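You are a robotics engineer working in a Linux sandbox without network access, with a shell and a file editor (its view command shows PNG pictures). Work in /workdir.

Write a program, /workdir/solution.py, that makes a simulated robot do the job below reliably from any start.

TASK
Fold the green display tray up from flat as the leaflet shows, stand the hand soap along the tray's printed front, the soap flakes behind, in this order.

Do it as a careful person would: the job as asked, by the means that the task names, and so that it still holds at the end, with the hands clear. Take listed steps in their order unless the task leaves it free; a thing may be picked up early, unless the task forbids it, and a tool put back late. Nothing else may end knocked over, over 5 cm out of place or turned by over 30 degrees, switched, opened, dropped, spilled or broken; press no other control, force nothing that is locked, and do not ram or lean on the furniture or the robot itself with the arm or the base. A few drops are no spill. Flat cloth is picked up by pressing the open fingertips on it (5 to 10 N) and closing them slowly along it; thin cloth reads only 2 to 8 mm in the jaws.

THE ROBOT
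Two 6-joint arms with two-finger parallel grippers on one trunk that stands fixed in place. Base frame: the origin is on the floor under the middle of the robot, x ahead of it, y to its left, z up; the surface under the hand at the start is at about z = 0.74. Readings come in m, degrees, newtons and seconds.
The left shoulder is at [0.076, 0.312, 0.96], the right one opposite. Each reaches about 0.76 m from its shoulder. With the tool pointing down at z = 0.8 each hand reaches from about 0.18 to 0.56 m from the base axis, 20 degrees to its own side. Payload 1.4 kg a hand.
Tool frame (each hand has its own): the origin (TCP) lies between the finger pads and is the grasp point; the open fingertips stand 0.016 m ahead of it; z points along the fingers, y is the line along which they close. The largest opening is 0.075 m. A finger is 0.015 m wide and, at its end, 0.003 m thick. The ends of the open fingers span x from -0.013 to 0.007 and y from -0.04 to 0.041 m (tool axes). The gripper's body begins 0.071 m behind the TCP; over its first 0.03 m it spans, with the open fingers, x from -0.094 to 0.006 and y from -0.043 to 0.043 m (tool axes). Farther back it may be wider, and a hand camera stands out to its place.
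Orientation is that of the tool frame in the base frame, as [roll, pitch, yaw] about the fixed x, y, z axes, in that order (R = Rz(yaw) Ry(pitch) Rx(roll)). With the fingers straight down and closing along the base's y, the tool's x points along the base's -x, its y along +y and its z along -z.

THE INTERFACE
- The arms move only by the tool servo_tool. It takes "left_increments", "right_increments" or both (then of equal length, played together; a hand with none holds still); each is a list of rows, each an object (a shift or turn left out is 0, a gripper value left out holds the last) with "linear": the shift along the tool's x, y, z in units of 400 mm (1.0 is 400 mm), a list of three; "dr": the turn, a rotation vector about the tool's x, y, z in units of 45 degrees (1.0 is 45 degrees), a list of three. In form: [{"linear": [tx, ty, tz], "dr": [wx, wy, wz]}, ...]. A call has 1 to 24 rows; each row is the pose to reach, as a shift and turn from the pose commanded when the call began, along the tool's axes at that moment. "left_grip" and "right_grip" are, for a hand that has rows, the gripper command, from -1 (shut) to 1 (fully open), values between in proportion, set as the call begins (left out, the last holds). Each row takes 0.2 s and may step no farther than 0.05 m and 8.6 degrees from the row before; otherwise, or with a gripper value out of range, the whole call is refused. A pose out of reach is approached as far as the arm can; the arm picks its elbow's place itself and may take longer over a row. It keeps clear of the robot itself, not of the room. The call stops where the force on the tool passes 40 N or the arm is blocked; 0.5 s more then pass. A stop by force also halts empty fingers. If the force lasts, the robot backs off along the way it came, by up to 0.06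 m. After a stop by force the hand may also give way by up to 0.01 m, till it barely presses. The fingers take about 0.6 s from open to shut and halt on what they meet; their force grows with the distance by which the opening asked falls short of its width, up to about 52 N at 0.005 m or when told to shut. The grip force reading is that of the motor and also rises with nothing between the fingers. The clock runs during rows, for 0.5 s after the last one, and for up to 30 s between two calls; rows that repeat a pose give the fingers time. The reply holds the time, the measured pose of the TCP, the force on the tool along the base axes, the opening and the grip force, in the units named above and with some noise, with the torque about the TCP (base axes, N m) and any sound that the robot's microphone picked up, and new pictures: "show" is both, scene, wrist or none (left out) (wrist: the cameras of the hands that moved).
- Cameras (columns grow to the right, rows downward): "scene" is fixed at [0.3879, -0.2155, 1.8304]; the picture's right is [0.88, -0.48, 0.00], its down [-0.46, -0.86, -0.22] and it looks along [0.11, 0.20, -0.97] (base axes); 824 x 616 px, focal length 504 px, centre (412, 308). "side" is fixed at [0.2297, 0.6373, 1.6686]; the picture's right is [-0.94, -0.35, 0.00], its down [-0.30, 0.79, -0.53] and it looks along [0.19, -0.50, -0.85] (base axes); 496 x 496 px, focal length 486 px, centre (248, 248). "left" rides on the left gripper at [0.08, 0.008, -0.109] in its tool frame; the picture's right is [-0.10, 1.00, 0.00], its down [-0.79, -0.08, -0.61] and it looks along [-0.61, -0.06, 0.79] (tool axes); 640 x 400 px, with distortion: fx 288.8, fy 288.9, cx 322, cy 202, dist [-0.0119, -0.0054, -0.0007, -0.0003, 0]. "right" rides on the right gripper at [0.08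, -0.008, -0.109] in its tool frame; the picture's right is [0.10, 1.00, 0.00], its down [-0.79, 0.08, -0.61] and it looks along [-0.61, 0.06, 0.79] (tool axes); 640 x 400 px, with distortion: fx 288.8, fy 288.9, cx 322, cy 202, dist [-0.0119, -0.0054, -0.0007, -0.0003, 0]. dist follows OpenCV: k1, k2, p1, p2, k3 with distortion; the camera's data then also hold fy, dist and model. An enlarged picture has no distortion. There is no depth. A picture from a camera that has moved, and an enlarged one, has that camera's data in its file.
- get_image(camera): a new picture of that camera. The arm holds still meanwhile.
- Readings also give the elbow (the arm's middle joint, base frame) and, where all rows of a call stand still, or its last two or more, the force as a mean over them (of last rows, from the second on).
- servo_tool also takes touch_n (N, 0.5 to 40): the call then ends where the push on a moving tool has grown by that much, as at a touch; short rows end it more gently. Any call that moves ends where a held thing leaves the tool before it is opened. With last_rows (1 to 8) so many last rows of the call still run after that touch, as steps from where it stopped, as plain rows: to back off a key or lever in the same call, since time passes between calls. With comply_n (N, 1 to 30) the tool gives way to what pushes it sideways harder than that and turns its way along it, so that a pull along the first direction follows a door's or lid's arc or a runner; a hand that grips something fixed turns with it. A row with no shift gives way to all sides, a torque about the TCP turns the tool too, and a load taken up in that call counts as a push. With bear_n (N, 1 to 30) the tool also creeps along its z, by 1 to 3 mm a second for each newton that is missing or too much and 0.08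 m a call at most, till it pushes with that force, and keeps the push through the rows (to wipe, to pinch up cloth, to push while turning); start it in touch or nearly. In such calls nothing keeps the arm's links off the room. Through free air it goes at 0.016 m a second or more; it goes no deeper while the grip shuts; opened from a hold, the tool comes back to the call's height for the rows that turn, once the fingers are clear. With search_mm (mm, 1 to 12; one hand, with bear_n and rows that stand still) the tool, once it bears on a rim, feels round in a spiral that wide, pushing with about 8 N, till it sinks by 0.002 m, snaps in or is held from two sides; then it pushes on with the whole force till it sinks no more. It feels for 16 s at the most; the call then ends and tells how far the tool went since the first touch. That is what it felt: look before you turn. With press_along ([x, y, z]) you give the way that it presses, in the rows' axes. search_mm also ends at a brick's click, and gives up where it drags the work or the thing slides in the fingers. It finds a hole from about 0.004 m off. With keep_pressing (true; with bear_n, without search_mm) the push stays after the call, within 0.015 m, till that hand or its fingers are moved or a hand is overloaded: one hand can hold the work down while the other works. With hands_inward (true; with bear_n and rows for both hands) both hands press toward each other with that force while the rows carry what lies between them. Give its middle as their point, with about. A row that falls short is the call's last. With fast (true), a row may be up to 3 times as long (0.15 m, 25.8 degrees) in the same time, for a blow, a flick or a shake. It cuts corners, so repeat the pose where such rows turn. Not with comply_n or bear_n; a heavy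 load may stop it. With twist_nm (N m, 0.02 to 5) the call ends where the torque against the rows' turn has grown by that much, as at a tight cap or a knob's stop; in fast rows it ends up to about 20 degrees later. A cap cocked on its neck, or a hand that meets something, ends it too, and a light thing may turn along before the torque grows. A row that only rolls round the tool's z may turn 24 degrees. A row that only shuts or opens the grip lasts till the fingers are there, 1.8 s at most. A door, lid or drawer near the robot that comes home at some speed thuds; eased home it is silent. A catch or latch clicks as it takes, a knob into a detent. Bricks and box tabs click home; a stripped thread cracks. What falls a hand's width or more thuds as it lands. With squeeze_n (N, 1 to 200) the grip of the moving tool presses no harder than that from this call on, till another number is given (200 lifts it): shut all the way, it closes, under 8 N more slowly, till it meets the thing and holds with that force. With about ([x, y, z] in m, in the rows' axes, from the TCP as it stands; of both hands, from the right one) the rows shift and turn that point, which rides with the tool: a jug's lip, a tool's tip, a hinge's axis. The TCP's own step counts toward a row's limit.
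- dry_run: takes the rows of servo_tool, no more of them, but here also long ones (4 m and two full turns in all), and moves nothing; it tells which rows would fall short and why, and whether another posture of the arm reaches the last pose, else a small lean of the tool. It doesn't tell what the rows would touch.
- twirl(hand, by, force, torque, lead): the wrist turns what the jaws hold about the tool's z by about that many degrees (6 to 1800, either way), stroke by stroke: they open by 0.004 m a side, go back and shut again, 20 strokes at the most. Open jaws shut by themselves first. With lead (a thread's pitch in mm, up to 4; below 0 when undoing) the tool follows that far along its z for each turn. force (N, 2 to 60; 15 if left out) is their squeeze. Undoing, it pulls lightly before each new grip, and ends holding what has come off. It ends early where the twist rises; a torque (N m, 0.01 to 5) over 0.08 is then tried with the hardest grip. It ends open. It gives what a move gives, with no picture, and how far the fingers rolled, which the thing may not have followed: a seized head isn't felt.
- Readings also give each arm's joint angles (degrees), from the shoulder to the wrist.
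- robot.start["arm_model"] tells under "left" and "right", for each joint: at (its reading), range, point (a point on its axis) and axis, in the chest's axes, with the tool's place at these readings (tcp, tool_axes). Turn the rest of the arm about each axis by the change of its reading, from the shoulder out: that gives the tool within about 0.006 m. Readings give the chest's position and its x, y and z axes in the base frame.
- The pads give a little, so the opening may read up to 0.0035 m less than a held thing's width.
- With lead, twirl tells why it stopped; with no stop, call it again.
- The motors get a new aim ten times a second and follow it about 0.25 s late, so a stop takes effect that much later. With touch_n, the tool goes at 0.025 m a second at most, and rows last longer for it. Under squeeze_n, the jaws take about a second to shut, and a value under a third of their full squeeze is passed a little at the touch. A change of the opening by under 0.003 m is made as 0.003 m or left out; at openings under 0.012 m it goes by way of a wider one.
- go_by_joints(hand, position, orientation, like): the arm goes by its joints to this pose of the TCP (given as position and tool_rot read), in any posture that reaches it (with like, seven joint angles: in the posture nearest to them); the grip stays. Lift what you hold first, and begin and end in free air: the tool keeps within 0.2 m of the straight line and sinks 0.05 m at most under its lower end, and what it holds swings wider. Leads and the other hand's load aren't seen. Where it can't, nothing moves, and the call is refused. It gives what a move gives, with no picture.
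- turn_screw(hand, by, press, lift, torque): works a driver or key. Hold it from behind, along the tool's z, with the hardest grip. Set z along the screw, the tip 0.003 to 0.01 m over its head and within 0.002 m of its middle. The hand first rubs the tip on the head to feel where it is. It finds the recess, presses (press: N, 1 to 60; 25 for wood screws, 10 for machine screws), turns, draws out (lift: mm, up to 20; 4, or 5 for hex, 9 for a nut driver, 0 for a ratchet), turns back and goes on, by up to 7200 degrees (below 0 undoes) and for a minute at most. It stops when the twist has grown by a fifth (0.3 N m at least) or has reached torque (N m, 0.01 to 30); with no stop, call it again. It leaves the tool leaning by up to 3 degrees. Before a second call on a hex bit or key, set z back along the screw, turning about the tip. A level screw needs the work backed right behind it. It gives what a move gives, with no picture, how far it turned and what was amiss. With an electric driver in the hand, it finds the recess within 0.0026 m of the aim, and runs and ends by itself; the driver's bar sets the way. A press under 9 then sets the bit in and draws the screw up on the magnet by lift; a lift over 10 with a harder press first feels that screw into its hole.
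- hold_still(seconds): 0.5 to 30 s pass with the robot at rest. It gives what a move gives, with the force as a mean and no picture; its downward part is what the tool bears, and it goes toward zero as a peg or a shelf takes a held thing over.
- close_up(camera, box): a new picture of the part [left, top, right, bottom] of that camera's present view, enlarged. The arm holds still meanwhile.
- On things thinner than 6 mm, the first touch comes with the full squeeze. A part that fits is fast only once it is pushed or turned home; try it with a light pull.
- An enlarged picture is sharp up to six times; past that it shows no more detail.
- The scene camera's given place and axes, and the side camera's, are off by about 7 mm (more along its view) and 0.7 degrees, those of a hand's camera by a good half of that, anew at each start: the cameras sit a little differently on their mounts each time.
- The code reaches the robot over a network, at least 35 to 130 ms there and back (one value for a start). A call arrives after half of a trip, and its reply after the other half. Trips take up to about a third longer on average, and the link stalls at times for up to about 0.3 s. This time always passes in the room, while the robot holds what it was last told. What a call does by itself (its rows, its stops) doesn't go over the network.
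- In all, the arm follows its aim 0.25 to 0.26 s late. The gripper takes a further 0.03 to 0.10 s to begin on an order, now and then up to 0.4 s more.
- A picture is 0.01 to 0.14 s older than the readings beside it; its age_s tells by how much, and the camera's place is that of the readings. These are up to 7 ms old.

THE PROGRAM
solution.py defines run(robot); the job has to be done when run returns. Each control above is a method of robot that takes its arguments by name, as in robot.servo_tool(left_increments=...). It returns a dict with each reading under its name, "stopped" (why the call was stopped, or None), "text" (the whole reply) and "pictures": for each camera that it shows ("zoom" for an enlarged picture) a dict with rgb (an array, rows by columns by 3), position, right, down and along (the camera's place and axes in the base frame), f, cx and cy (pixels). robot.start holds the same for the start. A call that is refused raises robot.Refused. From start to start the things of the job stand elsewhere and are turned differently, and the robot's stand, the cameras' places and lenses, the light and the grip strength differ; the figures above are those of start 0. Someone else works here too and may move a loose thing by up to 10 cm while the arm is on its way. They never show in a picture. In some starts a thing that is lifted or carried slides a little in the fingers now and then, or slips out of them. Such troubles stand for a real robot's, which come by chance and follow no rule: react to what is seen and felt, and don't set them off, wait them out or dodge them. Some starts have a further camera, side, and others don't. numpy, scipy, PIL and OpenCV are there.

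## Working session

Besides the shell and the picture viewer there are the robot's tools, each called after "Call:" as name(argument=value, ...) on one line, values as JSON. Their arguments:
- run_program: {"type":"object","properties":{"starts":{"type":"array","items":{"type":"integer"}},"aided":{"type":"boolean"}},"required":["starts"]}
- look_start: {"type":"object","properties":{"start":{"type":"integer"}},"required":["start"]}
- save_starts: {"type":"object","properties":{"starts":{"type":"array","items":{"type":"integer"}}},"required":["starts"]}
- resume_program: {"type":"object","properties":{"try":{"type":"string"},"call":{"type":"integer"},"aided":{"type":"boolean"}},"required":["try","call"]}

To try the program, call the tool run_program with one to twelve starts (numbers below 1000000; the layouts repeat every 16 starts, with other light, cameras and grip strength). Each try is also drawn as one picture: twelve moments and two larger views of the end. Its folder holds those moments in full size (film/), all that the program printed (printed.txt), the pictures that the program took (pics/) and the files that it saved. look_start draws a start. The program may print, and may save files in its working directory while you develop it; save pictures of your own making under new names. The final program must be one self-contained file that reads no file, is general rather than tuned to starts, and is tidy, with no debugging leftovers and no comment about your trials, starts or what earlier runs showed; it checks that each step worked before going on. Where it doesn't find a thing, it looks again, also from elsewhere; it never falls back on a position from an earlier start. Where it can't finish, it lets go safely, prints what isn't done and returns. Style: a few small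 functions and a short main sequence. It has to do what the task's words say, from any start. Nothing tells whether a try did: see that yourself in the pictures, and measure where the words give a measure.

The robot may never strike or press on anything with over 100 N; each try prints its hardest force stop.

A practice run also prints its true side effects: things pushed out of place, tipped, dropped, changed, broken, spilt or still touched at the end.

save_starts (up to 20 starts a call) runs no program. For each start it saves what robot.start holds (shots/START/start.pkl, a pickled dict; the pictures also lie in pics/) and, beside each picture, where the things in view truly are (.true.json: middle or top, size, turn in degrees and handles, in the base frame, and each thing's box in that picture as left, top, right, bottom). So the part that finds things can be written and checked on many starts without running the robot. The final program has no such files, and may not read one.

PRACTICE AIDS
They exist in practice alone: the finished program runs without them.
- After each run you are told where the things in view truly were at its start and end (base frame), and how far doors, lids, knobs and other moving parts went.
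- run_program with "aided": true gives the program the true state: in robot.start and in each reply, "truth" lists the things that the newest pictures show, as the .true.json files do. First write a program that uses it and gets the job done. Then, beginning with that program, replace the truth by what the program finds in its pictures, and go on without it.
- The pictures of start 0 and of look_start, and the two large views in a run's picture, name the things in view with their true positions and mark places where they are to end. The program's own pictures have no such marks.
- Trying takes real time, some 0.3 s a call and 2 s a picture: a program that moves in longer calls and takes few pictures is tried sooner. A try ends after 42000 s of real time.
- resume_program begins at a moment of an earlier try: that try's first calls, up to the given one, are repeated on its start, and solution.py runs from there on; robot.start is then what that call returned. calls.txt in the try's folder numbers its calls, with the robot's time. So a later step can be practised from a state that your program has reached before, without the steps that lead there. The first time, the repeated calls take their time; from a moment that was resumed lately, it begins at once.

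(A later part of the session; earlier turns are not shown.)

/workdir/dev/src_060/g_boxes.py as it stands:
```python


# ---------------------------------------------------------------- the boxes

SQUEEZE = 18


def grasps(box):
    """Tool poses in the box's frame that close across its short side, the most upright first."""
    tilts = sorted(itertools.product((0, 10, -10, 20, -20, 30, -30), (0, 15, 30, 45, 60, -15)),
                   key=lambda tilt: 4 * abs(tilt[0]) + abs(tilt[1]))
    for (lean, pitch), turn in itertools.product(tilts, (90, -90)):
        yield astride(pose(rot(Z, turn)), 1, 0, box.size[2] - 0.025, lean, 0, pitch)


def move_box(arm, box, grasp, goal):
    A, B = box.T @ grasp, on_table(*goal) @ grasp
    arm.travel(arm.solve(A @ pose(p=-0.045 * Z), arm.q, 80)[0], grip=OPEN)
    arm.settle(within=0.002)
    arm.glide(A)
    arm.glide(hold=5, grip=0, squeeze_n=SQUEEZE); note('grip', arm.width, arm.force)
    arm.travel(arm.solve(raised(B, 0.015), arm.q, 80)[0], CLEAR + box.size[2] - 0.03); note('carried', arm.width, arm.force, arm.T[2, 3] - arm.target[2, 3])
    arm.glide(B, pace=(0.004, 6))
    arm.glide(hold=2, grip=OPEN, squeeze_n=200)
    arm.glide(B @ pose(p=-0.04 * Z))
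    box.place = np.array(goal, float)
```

```bash
cd /workdir && cat src/d_arm.py
```

```text
# ---------------------------------------------------------------- the arms

DOWN = np.diag([-1.0, 1.0, -1.0])
OPEN, TIP = 0.075, 0.016
CLEAR = 0.19    # height of the tool over the table at which it passes over the boxes
JOINTS = [0, 1, 3, 4, 5, 6]
NEUTRAL, ASIDE = np.array([(0.0, 20, 82, 78, 90, 0), (-75, 20, 82, 78, 90, 0)])
STIFFNESS = np.radians([70, 70, 70, 10, 10, 10])    # N m for each degree that a joint trails its command
SLACK = np.array([0.3, 1.15, 0.75, 0.7, 0.8, 0.8])  # degrees by which friction holds a joint back


def hand_parts(width):
    """Convex parts of the hand, as points in the tool frame: the two fingers, the body, the camera and the wrist."""
    finger = np.array([(6, 0, 16), (6, 4, 16), (-9, 0, 16), (-9, 4, 16), (-22, 0, 0), (-22, 7, 0), (6, 27, -52),
                       (6, 0, -72), (6, 27, -72), (-60, 0, -45), (-94, 0, -58), (-94, 24, -72)]) / 1000
    blocks = [cuboid((-94, 12), (-45, 45), (-62, -105)), cuboid((55, 105), (-28, 28), (-95, -135)),
              cuboid((-85, 5), (-42, 42), (-105, -225))]
    return [(finger + width / 2 * Y) * (1, s, 1) for s in SIGNS] + [block / 1000 for block in blocks]


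class Arm:
    """One arm. Poses are true ones: `offset` holds what the joints' readings are off by, as last seen."""

    contact = TIP * Z   # where on the tool it pushes

    def __init__(self, robot, side):
        name = 'left' if side > 0 else 'right'
        self.robot, self.name, self.side = robot, name, side
        model = robot.start['arm_model'][name]
        chest = pose(np.array(robot.start['chest axes']).T, robot.start['chest position'])
        self.zero, self.limits = np.array(model['at'])[JOINTS], np.array(model['range'])[JOINTS]
        self.limits[2, 0] = 20  # the elbow is never straighter
        self.points = apply(chest, np.array(model['point'])[JOINTS])
        self.axes = np.array([unit(a) for a in np.array(model['axis'])[JOINTS] @ chest[:3, :3].T])
        U, _, Vt = np.linalg.svd(np.array(model['tool_axes']).T)
        self.tool = chest @ pose(U @ Vt, model['tcp'])
        self.offset, self.usual_offset, self.slack = np.zeros(6), np.zeros(6), np.array([SLACK, SLACK])
        self.read(robot.start)
        self.mount = inv(self.chain(self.reading)[0]) @ Picture(robot.start['pictures'][name]).T
        self.mount_error, self.load, self.clicks = np.zeros(6), 0, 0
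        self.forget_command()

    # kinematics

    def chain(self, q):
        """The tool's pose and the joints' points and axes at these joint angles."""
        T, points, axes = np.eye(4), [], []
        for point, axis, turn in zip(self.points, self.axes, q - self.zero):
            points.append(T[:3, :3] @ point + T[:3, 3])
            axes.append(T[:3, :3] @ axis)
            R = rot(axis, turn)
            T = T @ pose(R, point - R @ point)
        return T @ self.tool, np.array(points), np.array(axes)

    def solve(self, T, q, rounds=40, margin=1.0, lever=0.2):
        """Joint angles near q for a tool pose, and the distance by which they miss it (turns count by `lever`)."""
        low, high = self.limits[:, 0] + margin, self.limits[:, 1] - margin
        for _ in range(rounds):
            at, points, axes = self.chain(q)
            error = np.r_[T[:3, 3] - at[:3, 3], lever * cv2.Rodrigues(T[:3, :3] @ at[:3, :3].T)[0].ravel()]
            J = np.r_[np.cross(axes, at[:3, 3] - points).T, lever * axes.T]
            for _ in range(2):
                step = np.degrees(J.T @ np.linalg.solve(J @ J.T + 1e-4 * np.eye(6), error))
                J = J * ~((q <= low) & (step < 0) | (q >= high) & (step > 0))
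            if np.abs(step).max() < 0.005:
                break
            q = np.clip(q + step * min(1, 25 / np.abs(step).max()), low, high)
        return q, np.linalg.norm(error)

    def posture(self, T, **options):
        return self.solve(T, NEUTRAL, 80, margin=(3, 3, 13, 3, 3, 3), **options)

    def parts(self, q=None, width=None):
        """Convex parts of the hand and the forearm, where they are or would be."""
        T, points, _ = self.chain(self.q if q is None else q)
        forearm = (points[[2, 3], None] + cuboid(*[(-0.035, 0.035)] * 3)).reshape(-1, 3)
        return [apply(T, part) for part in hand_parts(width or self.width)] + [forearm]

    @property
    def q(self):
        return self.reading + self.offset

    @property
    def T(self):
        return self.chain(self.q)[0]

    @property
    def target(self):
        return self.chain(self.aim + self.offset)[0]

    @property
    def lag(self):
        return apply(self.T, TIP * Z) - apply(self.target, TIP * Z)

    # commands

    def read(self, reply):
        turn = Rotation.from_euler('xyz', reply[self.name + '_tool_rot'], degrees=True).as_matrix()
        angles = np.array(reply[self.name + '_joint angles'])[JOINTS]
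        self.reading = self.solve(pose(turn, reply[self.name + '_position']), angles, margin=-3)[0]
        self.width = reply[self.name + '_grip_width']
        self.force = np.array(reply[self.name + '_contact_force'])
        self.reply = reply

    def forget_command(self):
        self.aim, self.commanded = self.reading, self.chain(self.reading)[0]
        self.heading, self.push = np.zeros(6), np.zeros(3)

    def get_in_step(self):
        """In free air, give the arm a known commanded pose, which the rows are relative to."""
        T = self.chain(self.reading)[0]
        self.read(self.robot.go_by_joints(
            hand=self.name, position=T[:3, 3].tolist(), like=np.insert(self.reading, 2, 0).tolist(),
            orientation=Rotation.from_matrix(T[:3, :3]).as_euler('xyz', degrees=True).tolist()))
        self.forget_command()
        self.commanded = T

    def push_again(self, reply):
        """A stop of either arm slackens both: go on pushing as before."""
        T, push = self.target, self.push
        self.read(reply)
        self.forget_command()
        if push.any():
            self.glide((T, push))

    def command(self, q, push):
        """The pose to command so that the soft arm comes to joint angles q and pushes with this force."""
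        aim = q - self.offset
        self.heading = np.clip(self.heading + (aim - self.aim) / 0.1, -1, 1)
        self.aim, self.push = aim, push
        T, points, axes = self.chain(aim)
        torque = np.cross(axes, apply(T, self.contact) - points) @ (push + self.load * Z)
        lead = aim + np.where(self.heading > 0, *self.slack) * self.heading + torque / STIFFNESS
        return self.chain(np.clip(lead, self.limits[:, 0] + 0.3, self.limits[:, 1] - 0.3))[0]

    def play(self, steps, hold=1, grip=None, **options):
        """Run through (joint angles, push) steps, and stay at the last for `hold` rows."""
        rows = [self.commanded]
        for T in [self.command(q, push) for q, push in steps]:
            n = int(np.ceil((apart(rows[-1], T) / (0.048, 8.3)).max() + 1e-9))
            rows += [blend(rows[-1], T, (k + 1) / n) for k in range(n)]
        rows = rows[1:] + rows[-1:] * hold
        if grip is not None:
            options[self.name + '_grip'] = float(np.clip(2 * grip / OPEN - 1, -1, 1))
        for k in range(0, len(rows), 24):
            shifts = [inv(self.commanded) @ T for T in rows[k:k + 24]]
            options[self.name + '_increments'] = [
                {'linear': (D[:3, 3] / 0.4).tolist(), 'dr': (np.degrees(rotvec(D[:3, :3])) / 45).tolist()}
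                for D in shifts]
            self.read(self.robot.servo_tool(**options))
            self.clicks += str(self.reply.get('heard')).count('click')
            if self.reply['stopped']:
                return self.stopped(steps, hold, options)
            if 'out of reach' in self.reply['text']:
                note('SHORT', self.name, [l[50:200] for l in self.reply['text'].split('\n') if 'out of reach' in l])
                self.get_in_step()
                raise Trouble(f'the {self.name} arm fell short of a pose')
            self.commanded = rows[k:k + 24][-1]

    def stopped(self, steps, hold, options):
        """Go on where a stop only tells that the card has moved in the jaws."""
        why = self.reply['stopped']
        note('STOP', why[:110])
        self.forget_command()
        self.other.push_again(self.reply)
        if self.load or 'left the tool' not in why:
            raise Trouble(why)
        done = np.argmin([np.abs(q - self.q).sum() for q, _ in steps])
        self.play(steps[done:], hold, **options)

    def glide(self, *stops, push=None, pace=(0.02, 6), **options):
        """Move the tool in straight lines through poses, or (pose, push) pairs; with none, stay in place."""
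        q, T0, push0, steps = self.aim + self.offset, self.target, self.push, []
        for stop in stops or [self.target]:
            T, push1 = stop if isinstance(stop, tuple) else (stop, push0 if push is None else push)
            push1 = np.zeros(3) + push1
            n = int(np.ceil(max((apart(T0, T) / pace).max(), np.linalg.norm(push1 - push0) / 4, 0.1) - 1e-6))
            for k in range(1, n + 1):
                q, miss = self.solve(blend(T0, T, k / n), q)
                if miss > 0.004:
                    raise Trouble(f'the {self.name} arm cannot reach that far')
                steps.append((q, push0 + (push1 - push0) * k / n))
            T0, push0 = T, push1
        self.play(steps, **options)

    def swing(self, *postures, **options):
        """Move by the joints."""
        start, steps = self.aim + self.offset, []
        for q in postures:
            n = 1 + int(np.abs(q - start).max() / 7)
            steps += [(start + (q - start) * k / n, np.zeros(3)) for k in range(1, n + 1)]
            start = q
        self.play(steps, **options)

    def lifted(self, q, height):
        """Postures that take the tool straight up to a height, tilting it where it cannot keep its direction."""
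        T = self.chain(q)[0]
        postures = [q]
        for z in np.linspace(T[2, 3], max(T[2, 3], TABLE + height), 5)[1:]:
            postures.append(self.solve(raised(T, z - T[2, 3]), postures[-1], lever=0.03, margin=3)[0])
        return postures

    def travel(self, q, height=CLEAR, **options):
        """Go up, over everything on the table and down to a posture."""
        up, down = self.lifted(self.aim + self.offset, height), self.lifted(q, height)[::-1]
        over = [self.lifted(up[-1] + (down[0] - up[-1]) * s, height)[-1] for s in (0.25, 0.5, 0.75)]
        self.swing(*up[1:], *over, *down, **options)

    def go(self, T, height=CLEAR, **options):
        self.travel(self.posture(T, lever=0.05)[0], height, **options)

    def settle(self, T=None, within=0.001):
        """Take out what the tool, in free air, stands off its target by."""
        if T is not None:
            self.glide(T)
        for _ in range(3):
            lag = self.aim - self.reading
            self.slack += 0.6 * np.clip(lag, -0.6, 0.6) * [1 * (self.heading > 0.9), -1 * (self.heading < -0.9)]
            self.slack = np.clip(self.slack, 0.3 * SLACK, 1.8 * SLACK)
            if np.linalg.norm(self.lag) < within:
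                break
            self.heading = np.where(np.abs(lag) > 0.2 * SLACK, np.sign(lag), self.heading)
            self.glide(hold=0)

    # its camera

    @property
    def eye(self):
        return nudged(self.mount, self.mount_error)

    def picture(self, data=None):
        picture, reading = Picture(data or self.robot.get_image(camera=self.name)['pictures'][self.name]), self.reading
        picture.stand, picture.width = lambda: self.chain(reading + self.offset)[0] @ self.eye, self.width
        return picture
```

```bash
cd /workdir && cat src/e_tray.py src/f_look.py
```

```text
# ---------------------------------------------------------------- the things

class Tray:
    """Where the tray was seen (x, y, yaw), its hinge angles, and the angles that the last work should have left."""

    kind = 'tray'

    def __init__(self, place):
        self.place, self.angles = np.array(place, float), np.zeros(len(FLAPS))
        self.hoped, self.front, self.pressed = {}, None, set()

    @property
    def T(self):
        return on_table(*self.place)

    def __getitem__(self, flap):
        return self.angles[FLAPS.index(flap)]

    def faces(self):
        return np.array([apply(P, corners) for P, corners in zip(self.T @ panel_poses(self.angles), CORNERS)])

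    def corners(self):
        return self.faces().reshape(-1, 3)

    def outline(self, picture):
        """The rim points of the green faces that show against something else, and their pixel normals."""
        poses = inv(picture.T) @ self.T @ panel_poses(self.angles)
        facing = -np.sign((poses[:, :3, 2] * poses[:, :3, 3]).sum(1)) * CARD / 2
        flat = np.c_[RIM[:, :2], facing[RIM_PANEL], np.ones(len(RIM))]

        def seen(shift):
            return np.einsum('nij,nj->ni', poses[RIM_PANEL, :3], flat + np.c_[shift, np.zeros((len(RIM), 2))])

        def green(pixels):
            rays, hit = picture.rays(pixels), np.zeros(len(pixels), bool)
            for k, (P, corners) in enumerate(zip(poses, CORNERS)):
                eye, local = inv(P)[:3, 3], rays @ P[:3, :3]
                depth = (facing[k] - eye[2]) / (local[:, 2] + 1e-12)
                at = eye[:2] + depth[:, None] * local[:, :2]
                holes = [inside(slot, at) for slot in SLOTS] if k == 0 else [False]
                hit |= inside(corners[:, :2], at) & (depth > 0) & ~np.any(holes, 0)
            return hit

        out = 1e-4 * RIM[:, 2:]
        pixels = picture.project(seen(0 * out))
        normals = (picture.project(seen(out[:, ::-1] * (1, -1))) - pixels)[:, ::-1] * (1, -1)
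        normals /= np.linalg.norm(normals, axis=1, keepdims=True) + 1e-12
        normals *= np.sign(((picture.project(seen(out)) - pixels) * normals).sum(1))[:, None]
        keep = ((seen(0 * out)[:, 2] > 0.03) & ~green(pixels + normals) & ~green(pixels + 3 * normals)
                & green(pixels - 3 * normals))
        return lambda: np.einsum('nij,nj->ni', (self.T @ panel_poses(self.angles))[RIM_PANEL[keep], :3],
                                 flat[keep]), normals[keep]


SIZES = {'soap': np.array([0.062, 0.052, 0.080]), 'flakes': np.array([0.094, 0.056, 0.125])}
COUNTS = {'soap': 3, 'flakes': 2}


class Box:
    """A box's kind and the pose of its middle, which rides with its holder: a hand, the tray or nothing."""

    def __init__(self, kind, T):
        self.kind, self.size = kind, SIZES[kind]
        self.holder, self.base, self.shift = None, T, np.zeros(6)

    @property
    def local(self):
        return nudged(self.base, self.shift)

    @property
    def T(self):
        return self.holder.T @ self.local if self.holder else self.local

    def give_to(self, holder, T=None):
        T = self.T if T is None else T
        self.holder, self.base, self.shift = holder, inv(holder.T) @ T if holder else T, np.zeros(6)

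    def corners(self):
        return apply(self.T, cuboid(*[(-0.5, 0.5)] * 3) * self.size)

    def faces(self):
        return self.corners()[[(0, 1, 3, 2), (4, 5, 7, 6), (0, 1, 5, 4), (2, 3, 7, 6), (0, 2, 6, 4), (1, 3, 7, 5)],]

    def outline(self, picture):
        hull = cv2.convexHull(picture.pixels(self.corners()).astype(np.float32), returnPoints=False).ravel()
        return chain_outline(picture, self.corners, np.c_[hull, np.roll(hull, -1)], 14)


def standing(kind, x, y, yaw):
    return raised(on_table(x, y, yaw), SIZES[kind][2] / 2)


class Fingers:
    """The outline of a hand's fingers, which shows where its camera truly sits."""

    kind = 'fingers'
    PROFILE = np.array([(5, 22.8, -46), (5, 15.5, -28.7), (5, 8.3, -11.4), (5, 5.9, 2.1), (5, 3.5, 15.7),
                        (5, 0.6, 15.7), (-7.5, 0.9, 16), (-21.1, 0.9, 0), (-33.8, 0.9, -20)]) / 1000

    def __init__(self, arm):
        self.arm = arm

    def outline(self, picture):
        corners = np.vstack([(self.PROFILE + picture.width / 2 * Y) * (1, s, 1) for s in SIGNS])
        n = len(self.PROFILE)
        path = [(k + 1, k) for k in range(n - 1)] + [(n + k, n + k + 1) for k in range(n - 1)]

        def placed():
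            return apply(picture.T @ inv(self.arm.eye), corners)

        finger = np.median(sample(picture.light, picture.pixels(placed()[[1, n + 1]] * 0.6 + placed()[[8, n + 8]] * 0.4)))
        picture.levels[self.kind], picture.masks[self.kind] = -picture.light, picture.light < 1.4 * finger + 0.08
        return chain_outline(picture, placed, path, 6)


# ---------------------------------------------------------------- looking

CELL = 0.005
GRID = np.stack(np.broadcast_arrays(np.arange(0.1, 0.85, CELL)[:, None], np.arange(-0.7, 0.7, CELL), TABLE), -1)
WOBBLE = np.repeat([0.15, 0.7], 3)   # degrees by which the joints' offsets change from posture to posture


class World:
    """The two arms, by their sides, and all that has been seen of the things on the table."""

    def __init__(self, robot):
        self.robot, self.arms = robot, {side: Arm(robot, side) for side in SIGNS}
        for side, arm in self.arms.items():
            arm.other = self.arms[-side]
        self.tray, self.boxes = Tray((0.42, 0, 0)), []
        self.scene_nudge, self.room, self.edge, self.looks = np.zeros(6), None, None, 0

    def things_but(self, box):
        return [self.tray] + [other for other in self.boxes if other is not box]

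    def arms_in_turn(self):
        """The arms in the order in which they can leave the work: first the one that reaches across."""
        return sorted(self.arms.values(), key=lambda arm: arm.side * arm.T[1, 3])


def cells(points):
    """Rows and columns of the grid under these points."""
    index = np.round((points - GRID[0, 0])[..., :2] / CELL).astype(int)
    return tuple(np.clip(index, 0, np.array(GRID.shape[:2]) - 1).T)


def smooth(image, radius):
    disc = cv2.getStructuringElement(cv2.MORPH_ELLIPSE, (2 * round(radius / CELL) + 1,) * 2).astype(np.float32)
    return cv2.filter2D(image.astype(np.float32), -1, disc / disc.sum())


def depth_in(mask):
    """How far each cell lies inside a region of the grid."""
    return cv2.distanceTransform(np.pad(mask.astype(np.uint8), 1), cv2.DIST_L2, 5)[1:-1, 1:-1] * CELL


def aim_camera(arm, point, facing, tilt, distance):
    """Put the hand's camera at a distance from a point, toward an azimuth on the arm's side and tilted from above."""
    toward = rot(Z, facing * arm.side) @ X
    R = rot(np.cross(Z, toward), tilt - 18) @ np.c_[toward, np.cross(toward, Z), -Z]
    eye = point + distance * (sind(tilt) * toward + cosd(tilt) * Z)
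    T = pose(R, eye - R @ arm.eye[:3, 3])
    T[:3, 3] = np.clip(T[:3, 3], (0.25, -0.6, TABLE + CLEAR), (0.52, 0.6, 2))
    arm.go(T, grip=OPEN, squeeze_n=200)


def snap(arm):
    return arm.picture().without(arm.parts()[:3] + arm.other.parts())


def scene_picture(world):
    picture = Picture(world.robot.get_image(camera='scene')['pictures']['scene'])
    picture.nudge = world.scene_nudge
    return picture.without(world.arms[1].parts() + world.arms[-1].parts())


def standing_parts(world):
    return [face for face in world.tray.faces() if face[:, 2].max() > TABLE + 0.02]


def edge_on_parts(tray, picture):
    """The standing panels that show a near camera little but their cut edges."""
    parts = []
    for P, face in zip(tray.T @ panel_poses(tray.angles), tray.faces()):
        if face[:, 2].max() > TABLE + 0.02 and abs(apply(inv(P), picture.T[:3, 3])[2]) < 0.03:
            parts.append(np.r_[face + 0.005 * P[:3, 2], face - 0.005 * P[:3, 2]])
    return parts


def sighting(world, picture, thing):
    """A thing and a picture in which whatever may cover its outline counts as hidden."""
    def nearer(part):
        return np.linalg.norm(part.mean(0) - picture.T[:3, 3]) < np.linalg.norm((thing.T - picture.T)[:3, 3])

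    parts = [box.corners() for box in world.boxes if box is not thing
             and (thing.kind in ('tray', box.kind) or nearer(box.corners()))]
    if thing.kind != 'tray':
        parts += filter(nearer, standing_parts(world))
    return picture.without(parts), thing


def overview(world):
    """Pictures of the whole table, from the fixed camera and from the hands, each time from other places."""
    world.looks += 1
    for arm in world.arms_in_turn():
        arm.offset[:] = arm.usual_offset
        arm.travel(ASIDE, 0.21, grip=OPEN, squeeze_n=200)
    pictures = [scene_picture(world)]
    for arm in world.arms.values():
        for x, y, facing, tilt in ((0.38, 0.55, 105, 12), (0.45, 0.42, 170, 25), (0.45, 0.25, 110, 25)):
            aim_camera(arm, np.array([x, y * arm.side, TABLE]), facing + 15 * (world.looks % 3 - 1), tilt, 0.43)
            pictures.append(snap(arm))
    return pictures


# the tray

def search_tray(world, pictures):
    """Look for the tray all over the middle of the table."""
    tray, guesses = world.tray, []
    for y, turn in itertools.product((0, 0.15, -0.15), (0, 60, -60)):
        guess = copy.deepcopy(tray)
        guess.place[:] = 0.42, y, tray.place[2] + turn
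        guesses.append((search(guess, pictures, Unknowns((guess.place, (0.05, 0.05, 25)))), guess.place))
    place = max(guesses, key=lambda guess: guess[0])[1]
    tray.place[:] = *place[:2], tray.place[2] + wrap(place[2] - tray.place[2], 180)


def calibrate(world, scene):
    """Find from several views of the blank and of the fingers what the cameras' and joints' readings are off by."""
    tray, views = world.tray, []
    for arm in world.arms.values():
        own = []
        for y, *view in ((0.05, 60, 35, 0.38), (0.08, 100, 22, 0.33), (0.03, 140, 40, 0.4), (0, 100, 45, 0.42)):
            aim_camera(arm, tray.T[:3, 3] + y * arm.side * Y, *view)
            own.append(arm.picture())
        arm.mount_error[:], arm.offset[:] = 0, 0
        fit([(picture, Fingers(arm)) for picture in own], Unknowns((arm.mount_error, np.repeat([0.004, 0.4], 3))),
            (30, 20, 10, 5, 3))
        own = [picture.without(apply(picture.T @ inv(arm.eye), part) for part in hand_parts(OPEN)[:3]) for picture in own]
        unknowns = Unknowns((arm.offset, (1, 0.5, 0.6, 2, 2, 2)))
        search(tray, own, unknowns)
        fit([sighting(world, picture, tray) for picture in own], unknowns, (20, 10, 5))
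        views += own
    unknowns = Unknowns((tray.place, (0.02, 0.02, 2)), (scene.nudge, np.repeat([0.007, 0.7], 3)),
                        *[(arm.offset, (1, 0.5, 0.5, 2, 2, 2)) for arm in world.arms.values()],
                        *[(picture.nudge, np.repeat([0.001, 0.2], 3)) for picture in views])
    share = fit([sighting(world, picture, tray) for picture in views + [scene]], unknowns, (8, 4, 3))
    note('calibrated', round(share, 2), *[arm.offset.round(1) for arm in world.arms.values()])
    if share < 0.75:
        unknowns.set(0 * unknowns.x)
        raise Trouble('the views of the blank do not agree')
    for arm in world.arms.values():
        arm.usual_offset = arm.offset.copy()
    return views


def track_tray(world, pictures):
    """Find how the last work has left the tray; tells whether it is seen well."""
    tray, guesses = world.tray, []
    change = np.array([tray.hoped.get(flap, angle) for flap, angle in zip(FLAPS, tray.angles)]) - tray.angles
    doubt = np.array([6 + abs(turn) / 5 if flap in tray.hoped else 0 for flap, turn in zip(FLAPS, change)])
    pictures = [sighting(world, picture, tray)[0] for picture in pictures]
    for share in (1, 0.5, 0) if tray.hoped else (1,):
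        guess = copy.deepcopy(tray)
        guess.angles += change * share
        search(guess, pictures, Unknowns((guess.place, (0.02, 0.02, 6)), (guess.angles, doubt)))
        unknowns = Unknowns((guess.place, (0.005, 0.005, 2)), (guess.angles, 2 + doubt / 2),
                            *[(picture.nudge, np.repeat([0.001, 0.2], 3)) for picture in pictures])
        guesses.append((fit([(picture, guess) for picture in pictures], unknowns, (8, 5, 3)) + 0.02 * share, guess))
        for picture in pictures:
            picture.nudge[:] = 0
    score, guess = max(guesses, key=lambda guess: guess[0])
    note('  tracked', np.round([g[0] for g in guesses], 2)) if score < 0.9 else 0
    if score > 0.7:
        tray.place, tray.angles, tray.hoped = guess.place, guess.angles, {}
    return score > 0.7


def printed_share(tray, side, picture):
    """How much of a wall's outer face is not green, or NaN where the picture does not show that face."""
    wall = tray.T @ panel_poses(tray.angles)[1 + FLAPS.index(('wall', side))]
    if -unit(apply(inv(wall), picture.T[:3, 3]) - side * HALF_WIDTH * X)[2] < 0.2:
        return np.nan
    points = cuboid(side * (HALF_WIDTH + np.arange(0.009, 0.044, 0.001)), np.arange(-0.09, 0.09, 0.001), [-CARD / 2])
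    green = picture.shows('tray', apply(wall, points))
    return 1 - np.nanmean(green) if np.isfinite(green).mean() > 0.7 else np.nan


def find_front(world):
    """Look at both long walls from outside: the printed one is the front."""
    world.looks += 1
    printed = {side: [] for side in SIGNS}
    for arm, side in itertools.product(world.arms.values(), SIGNS):
        outward = wrap(world.tray.place[2] + 90 - 90 * side) * arm.side
        if 0 < outward < 180:
            aim_camera(arm, world.tray.T[:3, 3], np.clip(outward, 75, 140) + 8 * (world.looks % 3 - 1), 50, 0.36)
            printed[side].append(printed_share(world.tray, side, peek(world, [arm], world.tray)))
    shares = {side: np.nanmax(printed[side] + [0]) for side in SIGNS}
    front = max(shares, key=shares.get)
    note('  print', {k: np.round(v, 3) for k, v in printed.items()})
    if shares[front] > 0.02 + 2 * shares[-front]:
        world.tray.front = front


# the boxes and the table

def seen_share(kind, points, pictures):
    shown = np.array([picture.shows(kind, at) for picture in pictures for at in points])
    return np.nansum(shown, 0), np.isfinite(shown).sum(0)


def find_boxes(world, pictures):
    """Add the boxes that are missing: where their colour shows from all sides and their outline fits."""
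    for kind, count in COUNTS.items():
        known = [box.corners() for box in world.boxes] + standing_parts(world)
        shown, seen = seen_share(kind, [GRID + SIZES[kind][2] * h * Z for h in (0.15, 0.6, 1)],
                                 [picture.without(known) for picture in pictures])
        likely, found = smooth(shown, 0.02) / (smooth(seen, 0.02) + 0.5), []
        while sum(box.kind == kind for box in world.boxes) < count and likely.max() > 0.6:
            spot = GRID.reshape(-1, 3)[likely.argmax()]
            likely[np.linalg.norm(GRID - spot, axis=-1) < SIZES[kind][1] - 0.004] = 0
            found.append(Box(kind, standing(kind, *spot[:2], 0)))
            world.boxes.append(found[-1])
        for box in found:
            fit_box(world, box, pictures)
        for box in found:
            if fit_box(world, box, pictures) < 0.75 and fit_box(world, box, close_views(world, box), True) < 0.7:
                world.boxes.remove(box)


def close_views(world, box):
    arm, pictures = world.arms[1 if box.T[1, 3] > 0 else -1], []
    arm.other.travel(ASIDE)
    for facing in (175, 105):
        aim_camera(arm, box.T[:3, 3], facing, 25, 0.38)
        pictures.append(snap(arm))
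    return pictures


def fit_box(world, box, pictures, widely=False):
    """Try a box in all turns near where it seems to be; tells what share of its outline fits at best."""
    sightings, (x, y), guesses = [sighting(world, picture, box) for picture in pictures], box.T[:2, 3], []
    for turn in range(0, 180, 30):
        box.give_to(None, standing(box.kind, x, y, turn))
        if widely:
            search(box, [picture for picture, _ in sightings], Unknowns((box.shift, sliding(0.02, 15))))
        guesses.append((fit(sightings, Unknowns((box.shift, sliding(0.008, 15))), (10, 6, 4)), box.T))
    share, T = max(guesses, key=lambda guess: guess[0])
    note('  box', box.kind, T[:2, 3], '%.2f' % share, widely)
    box.give_to(None, T)
    return share


def sliding(distance, degrees):
    return distance, distance, 0, 0, 0, degrees


def still_there(world, box, pictures):
    core = apply(box.T, cuboid(*[np.linspace(-0.3, 0.3, 4)] * 3) * box.size)
    shown, seen = seen_share(box.kind, [core], [sighting(world, picture, box)[0] for picture in pictures])
    note('  there', box.kind, box.T[:2, 3], shown.sum(), seen.sum()) if shown.sum() < 0.8 * seen.sum() else 0
    return shown.sum() >= 0.6 * seen.sum() - 5


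def map_table(world, pictures):
    """Find how far each spot is from the table's edges and from the leaflet, and where its near edge runs."""
    pictures = [picture.without(box.corners() for box in world.boxes) for picture in pictures]
    (plain, seen), (green, _) = (seen_share(kind, [GRID], pictures) for kind in ('table', 'tray'))
    for box in world.boxes:
        under = gaps(GRID, box) < 0.01
        plain[under] = seen[under] = 1
    plain = smooth(plain + green, 0.015) > 0.75 * smooth(seen, 0.015)
    outlines = cv2.findContours(plain.astype(np.uint8), cv2.RETR_EXTERNAL, cv2.CHAIN_APPROX_NONE)[0]
    table = cv2.fillPoly(np.zeros(plain.shape, np.uint8), [max(outlines, key=cv2.contourArea)], 1)
    world.room = depth_in(table)
    world.edge = GRID[np.argmax(table[:, np.abs(GRID[0, :, 1]) < 0.4].mean(1) > 0.7), 0, 0]


# keeping up

def explore(world):
    """Find the blank, the boxes and the table, and learn the robot's own errors."""
    pictures = overview(world)
    search_tray(world, pictures)
    fit([(pictures[0], world.tray)], Unknowns((world.tray.place, (0.01, 0.01, 3))), (10, 6, 3))
    pictures += calibrate(world, pictures[0])
    world.boxes = []
    find_boxes(world, pictures)
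    map_table(world, pictures)


def survey(world):
    """With both hands clear, look the tray and the boxes over; what is not where it was is looked for everywhere."""
    for _ in range(3):
        for arm in world.arms_in_turn():
            arm.offset[:] = arm.usual_offset
            aim_camera(arm, world.tray.T[:3, 3] + 0.07 * arm.side * Y, 100, 42, 0.42)
        pictures = [snap(arm) for arm in world.arms.values()]
        if track_tray(world, pictures):
            break
        search_tray(world, overview(world))
        world.tray.hoped = dict(zip(FLAPS, world.tray.angles)) | world.tray.hoped
    else:
        raise Trouble('the tray cannot be made out')
    pictures.append(scene_picture(world))
    world.boxes = [box for box in world.boxes if still_there(world, box, pictures)]
    for _ in range(3):
        if len(world.boxes) < sum(COUNTS.values()):
            find_boxes(world, pictures + overview(world))


def peek(world, arms, *things):
    """Check from near by that things are where they were, and take up the small errors that show."""
    pictures, pairs = [], []
    for arm in arms:
        arm.offset[:] = arm.usual_offset
        picture = snap(arm)
        pictures.append(picture.without(edge_on_parts(world.tray, picture)))
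        pairs.append((arm.offset, WOBBLE))
    for thing in things:
        if thing is world.tray:
            pairs += [(thing.place, (0.003, 0.003, 1)), (thing.angles, 2)]
        else:
            pairs += [(thing.shift, (0.004, 0.002, 0.004, 2, 6, 2) if thing.holder in arms else sliding(0.008, 8))]
    unknowns = Unknowns(*pairs)
    share = fit([sighting(world, picture, thing) for picture in pictures for thing in things], unknowns, (32, 16, 8, 5))
    if share < 0.6:
        unknowns.set(0 * unknowns.x)
        world.boxes = [box for box in world.boxes if box not in things or box.holder in arms]
        raise Trouble(f'the {things[0].kind} is not where it was')
    return pictures[0]
```

```bash
cd /workdir && cat src/g_boxes.py
```

```text
# ---------------------------------------------------------------- moving boxes

SQUEEZE, GRIP_DEPTH = 18, 0.023
WEIGHTS = {'soap': 1.2, 'flakes': 2.2}
TRUNK = 0.15    # no part of a hand may come nearer to the robot than this x


def astride(hinge, way, x, z, lean=0.0, finger=0.0, pitch=0.0):
    """The tool closing across a hinge (x outward), leaning inward and pitched toward its camera.

    The point between the fingertips that is `finger` outward of their middle comes to lie at x and z.
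    """
    R = rot(Y, -lean) @ rot(X, -way * pitch) @ np.c_[way * Y, way * X, -Z]
    return hinge @ pose(R, (x, 0, z) - R @ (0, way * finger, TIP))


def can_reach(arm, poses, things=(), width=OPEN):
    """Whether the arm reaches all these poses clear of the trunk, of the table and of these things."""
    for T in poses:
        q, miss = arm.posture(T)
        if miss > 0.001:
            return False
        fingers, hand = arm.parts(q, width)[:2], arm.parts(q)[2:5]
        if (np.vstack(hand)[:, [0, 2]] < (TRUNK, TABLE + 0.02)).any():
            return False
        if things and (clearance(fingers, things) < 0.003 or clearance(hand, things) < 0.012):
            return False
    return True


class Grasp:
    """A way to take a box from above. One that leans across the jaws tilts the box as they shut."""

    def __init__(self, box, turn, pitch, lean):
        self.box, self.turn, self.pitch, self.lean = box, turn, pitch, lean
        self.width = box.size[1] if turn % 180 else box.size[0]
        self.cost = abs(pitch) + 6 * abs(lean) + 25 * (self.width > box.size[1])
        self.hold = astride(pose(rot(Z, turn)), 1, 0, box.size[2] / 2 - GRIP_DEPTH, 0, 0, pitch)

    def at(self, back=0.0):
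        x, z = self.lean / 8000 - back * sind(self.lean), back * cosd(self.lean) - abs(self.lean) / 10000
        frame = self.box.T @ pose(rot(Z, self.turn))
        return astride(frame, 1, x, self.box.size[2] / 2 - GRIP_DEPTH + z, self.lean, 0, self.pitch)


def grasps(world, box):
    """The arms and grasps that can take a box where it stands, the nearer arm and the most upright grasps first."""
    choices = itertools.product((90, -90, 0, 180), (0, 15, 30, 45, 55, 65, -15, -30), (0, 8, -8))
    choices = sorted((Grasp(box, *choice) for choice in choices), key=lambda grasp: grasp.cost)
    for side in sorted(SIGNS, key=lambda side: -side * box.T[1, 3]):
        arm = world.arms[side]
        for grasp in choices:
            if grasp.width < OPEN - 0.01 and can_reach(arm, [grasp.at(), grasp.at(0.05)], world.things_but(box)):
                yield arm, grasp


def rise_needed(parts, things):
    """By how much some parts have to be lifted to be well clear of the table and of these things."""
    for rise in np.arange(-0.15, 0.2, 0.005):
        if np.vstack(parts)[:, 2].min() + rise > TABLE + 0.02 and clearance([p + rise * Z for p in parts], things) > 0.02:
            break
    return rise


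def hover(world, box, goal):
    """A box's pose above a goal, clear of what stands round it."""
    corners = apply(goal @ inv(box.T), box.corners())
    return raised(goal, rise_needed([corners], world.things_but(box)))


def can_put(world, arm, grasp, goal):
    poses = [T @ grasp.hold for T in (goal, hover(world, grasp.box, goal))]
    return can_reach(arm, poses, world.things_but(grasp.box), grasp.width + 0.014)


def take(world, arm, grasp):
    box = grasp.box
    arm.other.travel(ASIDE)
    arm.go(grasp.at(0.055), grip=OPEN)
    peek(world, [arm], box)
    arm.settle(grasp.at(0.035))
    arm.glide(grasp.at(), pace=(0.008, 6))
    if np.linalg.norm(arm.lag) > 0.008:
        raise Trouble('the fingers did not get round a box')
    arm.glide(hold=5, grip=0, squeeze_n=SQUEEZE)
    note('  grip', grasp.turn, grasp.pitch, grasp.lean, arm.width)
    if abs(arm.width - grasp.width) > 0.005:
        raise Trouble('a box was not gripped squarely')
    box.give_to(arm, arm.T @ inv(grasp.hold))
    arm.load = WEIGHTS[box.kind]


def carry(world, arm, box, goal):
    """Take the held box to above a goal, no higher than the things on the way ask for."""
    things, T = world.things_but(box), hover(world, box, goal) @ inv(box.local)
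    start, end = arm.aim + arm.offset, arm.posture(T, lever=0.05)[0]
    way, heights = [start + (end - start) * s for s in np.linspace(0, 1, 15)], []
    for q in way:
        tool = arm.chain(q)[0]
        parts = arm.parts(q)[:5] + [apply(tool @ inv(arm.T), box.corners())]
        heights.append(tool[2, 3] - TABLE + rise_needed(parts, things))
    heights = [max(heights[max(k - 1, 0):k + 2]) for k in range(len(way))]
    arm.swing(*arm.lifted(start, heights[0])[1:], *[arm.lifted(q, h)[-1] for q, h in zip(way, heights)], end)


def steer(arm, box, goal, **options):
    """Move the held box to a pose."""
    if arm.width < box.size[1] - 0.008:
        raise Trouble('a box slipped from the fingers')
    arm.glide(goal @ inv(box.local), **options)


def release(arm, box, holder):
    box.give_to(holder)
    arm.load, T = 0, arm.target
    arm.glide(hold=2, grip=min(arm.width + 0.016, OPEN), squeeze_n=200)
    arm.swing(*arm.lifted(arm.aim + arm.offset, T[2, 3] - TABLE + 0.055)[1:])


def set_down(world, arm, box, goal):
    """Stand the held box on the table."""
    carry(world, arm, box, goal)
    with contextlib.suppress(Trouble):
        peek(world, [arm], box)
    steer(arm, box, raised(goal, -0.002), pace=(0.005, 4))
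    release(arm, box, None)
    box.give_to(None, goal)


def free_spots(world, arm, box, free=None):
    """Poses on the open table for a box, with its long side toward the arm, the handiest first.

    With `free`, each cell's distance from the work, they lie near the box; without it, near the tray.
    """
    near = box.T[:3, 3]
    if free is None:
        free, near = gaps(GRID, world.tray) - 0.05, (0.45, 0.25 * arm.side, TABLE)
    radius = np.linalg.norm(box.size[:2]) / 2
    outward = GRID[..., :2] - arm.points[0, :2]
    reach = np.linalg.norm(outward, axis=-1)
    space = np.min([gaps(GRID, other) for other in world.things_but(box)], 0)
    spare = np.minimum.reduce([world.room - 0.012, free, space - 0.03]) - radius
    cost = (np.linalg.norm(GRID - near, axis=-1) / 3 + 3 * np.maximum(np.abs(reach - 0.37) - 0.08, 0)
            - 2 * np.minimum(spare, 0.02) + 10 * (spare < 0))
    for _ in range(6):
        k = np.unravel_index(cost.argmin(), cost.shape)
        if spare[k] >= 0:
            yield standing(box.kind, *GRID[k][:2], np.degrees(np.arctan2(*outward[k][::-1])))
        cost[np.linalg.norm(GRID - GRID[k], axis=-1) < 0.04] += 1


def move_aside(world, box, free=None):
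    """Stand a box where it is out of the way and easy to take again; tells whether there was a way to."""
    for arm, grasp in itertools.islice(grasps(world, box), 12):
        for spot, turn in itertools.product(free_spots(world, arm, box, free), (0, 180)):
            if can_put(world, arm, grasp, spot @ pose(rot(Z, turn))):
                note('  aside', box.kind, box.T[:2, 3], spot[:2, 3])
                take(world, arm, grasp)
                set_down(world, arm, box, spot @ pose(rot(Z, turn)))
                return True
    return False


def turn_box(world, box):
    """Draw one end of a far box that stands broadside round with a finger's pad; tells whether there was a way to."""
    arm, others = world.arms[1 if box.T[1, 3] > 0 else -1], world.things_but(box)
    along, across = apply(inv(box.T), arm.points[0])[:2]
    foot = pose(rot(Z, np.copysign(90, -across)), -box.size[2] / 2 * Z)     # x away from the arm, y along the box

    def at(way, x, y):
        hinge = box.T @ foot @ pose(rot(Z, 90 + 28 * way), (x, way * (y - box.size[0] / 2), 0))
        return astride(hinge, 1, 0, 0.05, 0, -way * OPEN / 2, 55)

    def turned(way):
        return apply(box.T @ foot @ pose(rot(Z, -45 * way), way * 0.09 * Y) @ inv(box.T @ foot), box.corners())

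    def merit(way):
        return np.minimum(world.room[cells(turned(way))], 0.03).mean() - 0.08 * way * along * np.sign(across)

    for way in sorted(SIGNS, key=merit, reverse=True):
        start, end = at(way, -0.015, -0.02), at(way, -0.05, 0.13)
        if clearance([turned(way)], others) > 0.01 and can_reach(arm, [raised(start, 0.09), start, end], others):
            arm.other.travel(ASIDE)
            arm.go(raised(start, 0.09), grip=OPEN)
            peek(world, [arm], box)
            arm.settle(at(way, -0.015, -0.02), 0.002)
            arm.glide(at(way, -0.015, 0.008), at(way, -0.05, 0.13), at(way, -0.07, 0.115), pace=(0.006, 6))
            world.boxes.remove(box)
            return True
    return False


# ---------------------------------------------------------------- filling the tray

# Each berth, in millimetres toward the front and along the tray: where the box passes its neighbours' tops,
# where it passes the walls' tops, and where it is pushed to.
SHELF = {'soap': [((26, -61), (26, -61), (36, -71)), ((26, 4), (26, -2), (36, -8)), ((26, 67), (26, 59), (36, 65))],
         'flakes': [((-32, 45), (-24, 45), (-28, 55)), ((-32, -53), (-24, -45), (-28, -50))]}


def berth(tray, kind, k, stage=-1):
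    """Where a box belongs: the soap along the front, the flakes behind."""
    x, y = np.array(SHELF[kind][k][stage]) / 1000
    return tray.T @ pose(rot(Z, 90), (x * tray.front, y, CARD + SIZES[kind][2] / 2))


def in_berth(world, kind, k):
    """The box that stands in a berth, if there is one."""
    goal = berth(world.tray, kind, k)
    for box in world.boxes:
        if box.kind == kind and apart(box.T, goal)[0] < 0.015 and abs(wrap(yaw_of(box.T) - yaw_of(goal), 180)) < 10:
            return box


def stand_in_tray(world, kind, k):
    """Put the nearest free box of a kind into a berth; one that cannot go there in one move is brought nearer."""
    tray, placed = world.tray, [in_berth(world, kind, j) for j in range(COUNTS[kind])]
    boxes = [box for box in world.boxes if box.kind == kind and box not in placed]
    for box in sorted(boxes, key=lambda box: apart(box.T, tray.T)[0]):
        for (arm, grasp), turn in itertools.product(itertools.islice(grasps(world, box), 12), (0, 180)):
            if can_put(world, arm, grasp, berth(tray, kind, k, 1) @ pose(rot(Z, turn))):
                take(world, arm, grasp)
                return lower_in(world, arm, box, lambda stage: berth(tray, kind, k, stage) @ pose(rot(Z, turn)))
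        if move_aside(world, box):
            return
    if not any(turn_box(world, box) for box in boxes):
        raise Trouble(f'no more {kind} can be found and taken')


def lower_in(world, arm, box, goal):
    """While the other hand watches, lower the held box well clear of its neighbours and the walls; then push it up to them."""
    def lower(stage, height):
        steer(arm, box, raised(goal(stage), height), pace=(0.006, 4))
        note('  lag', (arm.lag * 1000).round(1))
        if arm.lag[2] > 0.008:
            raise Trouble('a box caught on the way into the tray')
        arm.settle(within=0.002)

    carry(world, arm, box, goal(0))
    aim_camera(arm.other, raised(world.tray.T, 0.06)[:3, 3] - 0.04 * arm.side * Y, 95, 52, 0.45)
    peek(world, [arm, arm.other], world.tray, box)
    steer(arm, box, hover(world, box, goal(0)))
    lower(0, WALL + 0.009)
    lower(1, WALL + 0.007)
    peek(world, [arm, arm.other], world.tray, box)
    lower(1, WALL + 0.005)
    lower(1, 0.005)
    steer(arm, box, raised(goal(2), 0.003), pace=(0.003, 4))
    steer(arm, box, raised(goal(2), -0.003), pace=(0.003, 4))
    release(arm, box, world.tray)
    box.give_to(world.tray, blend(goal(2), goal(1), 0.2))
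```

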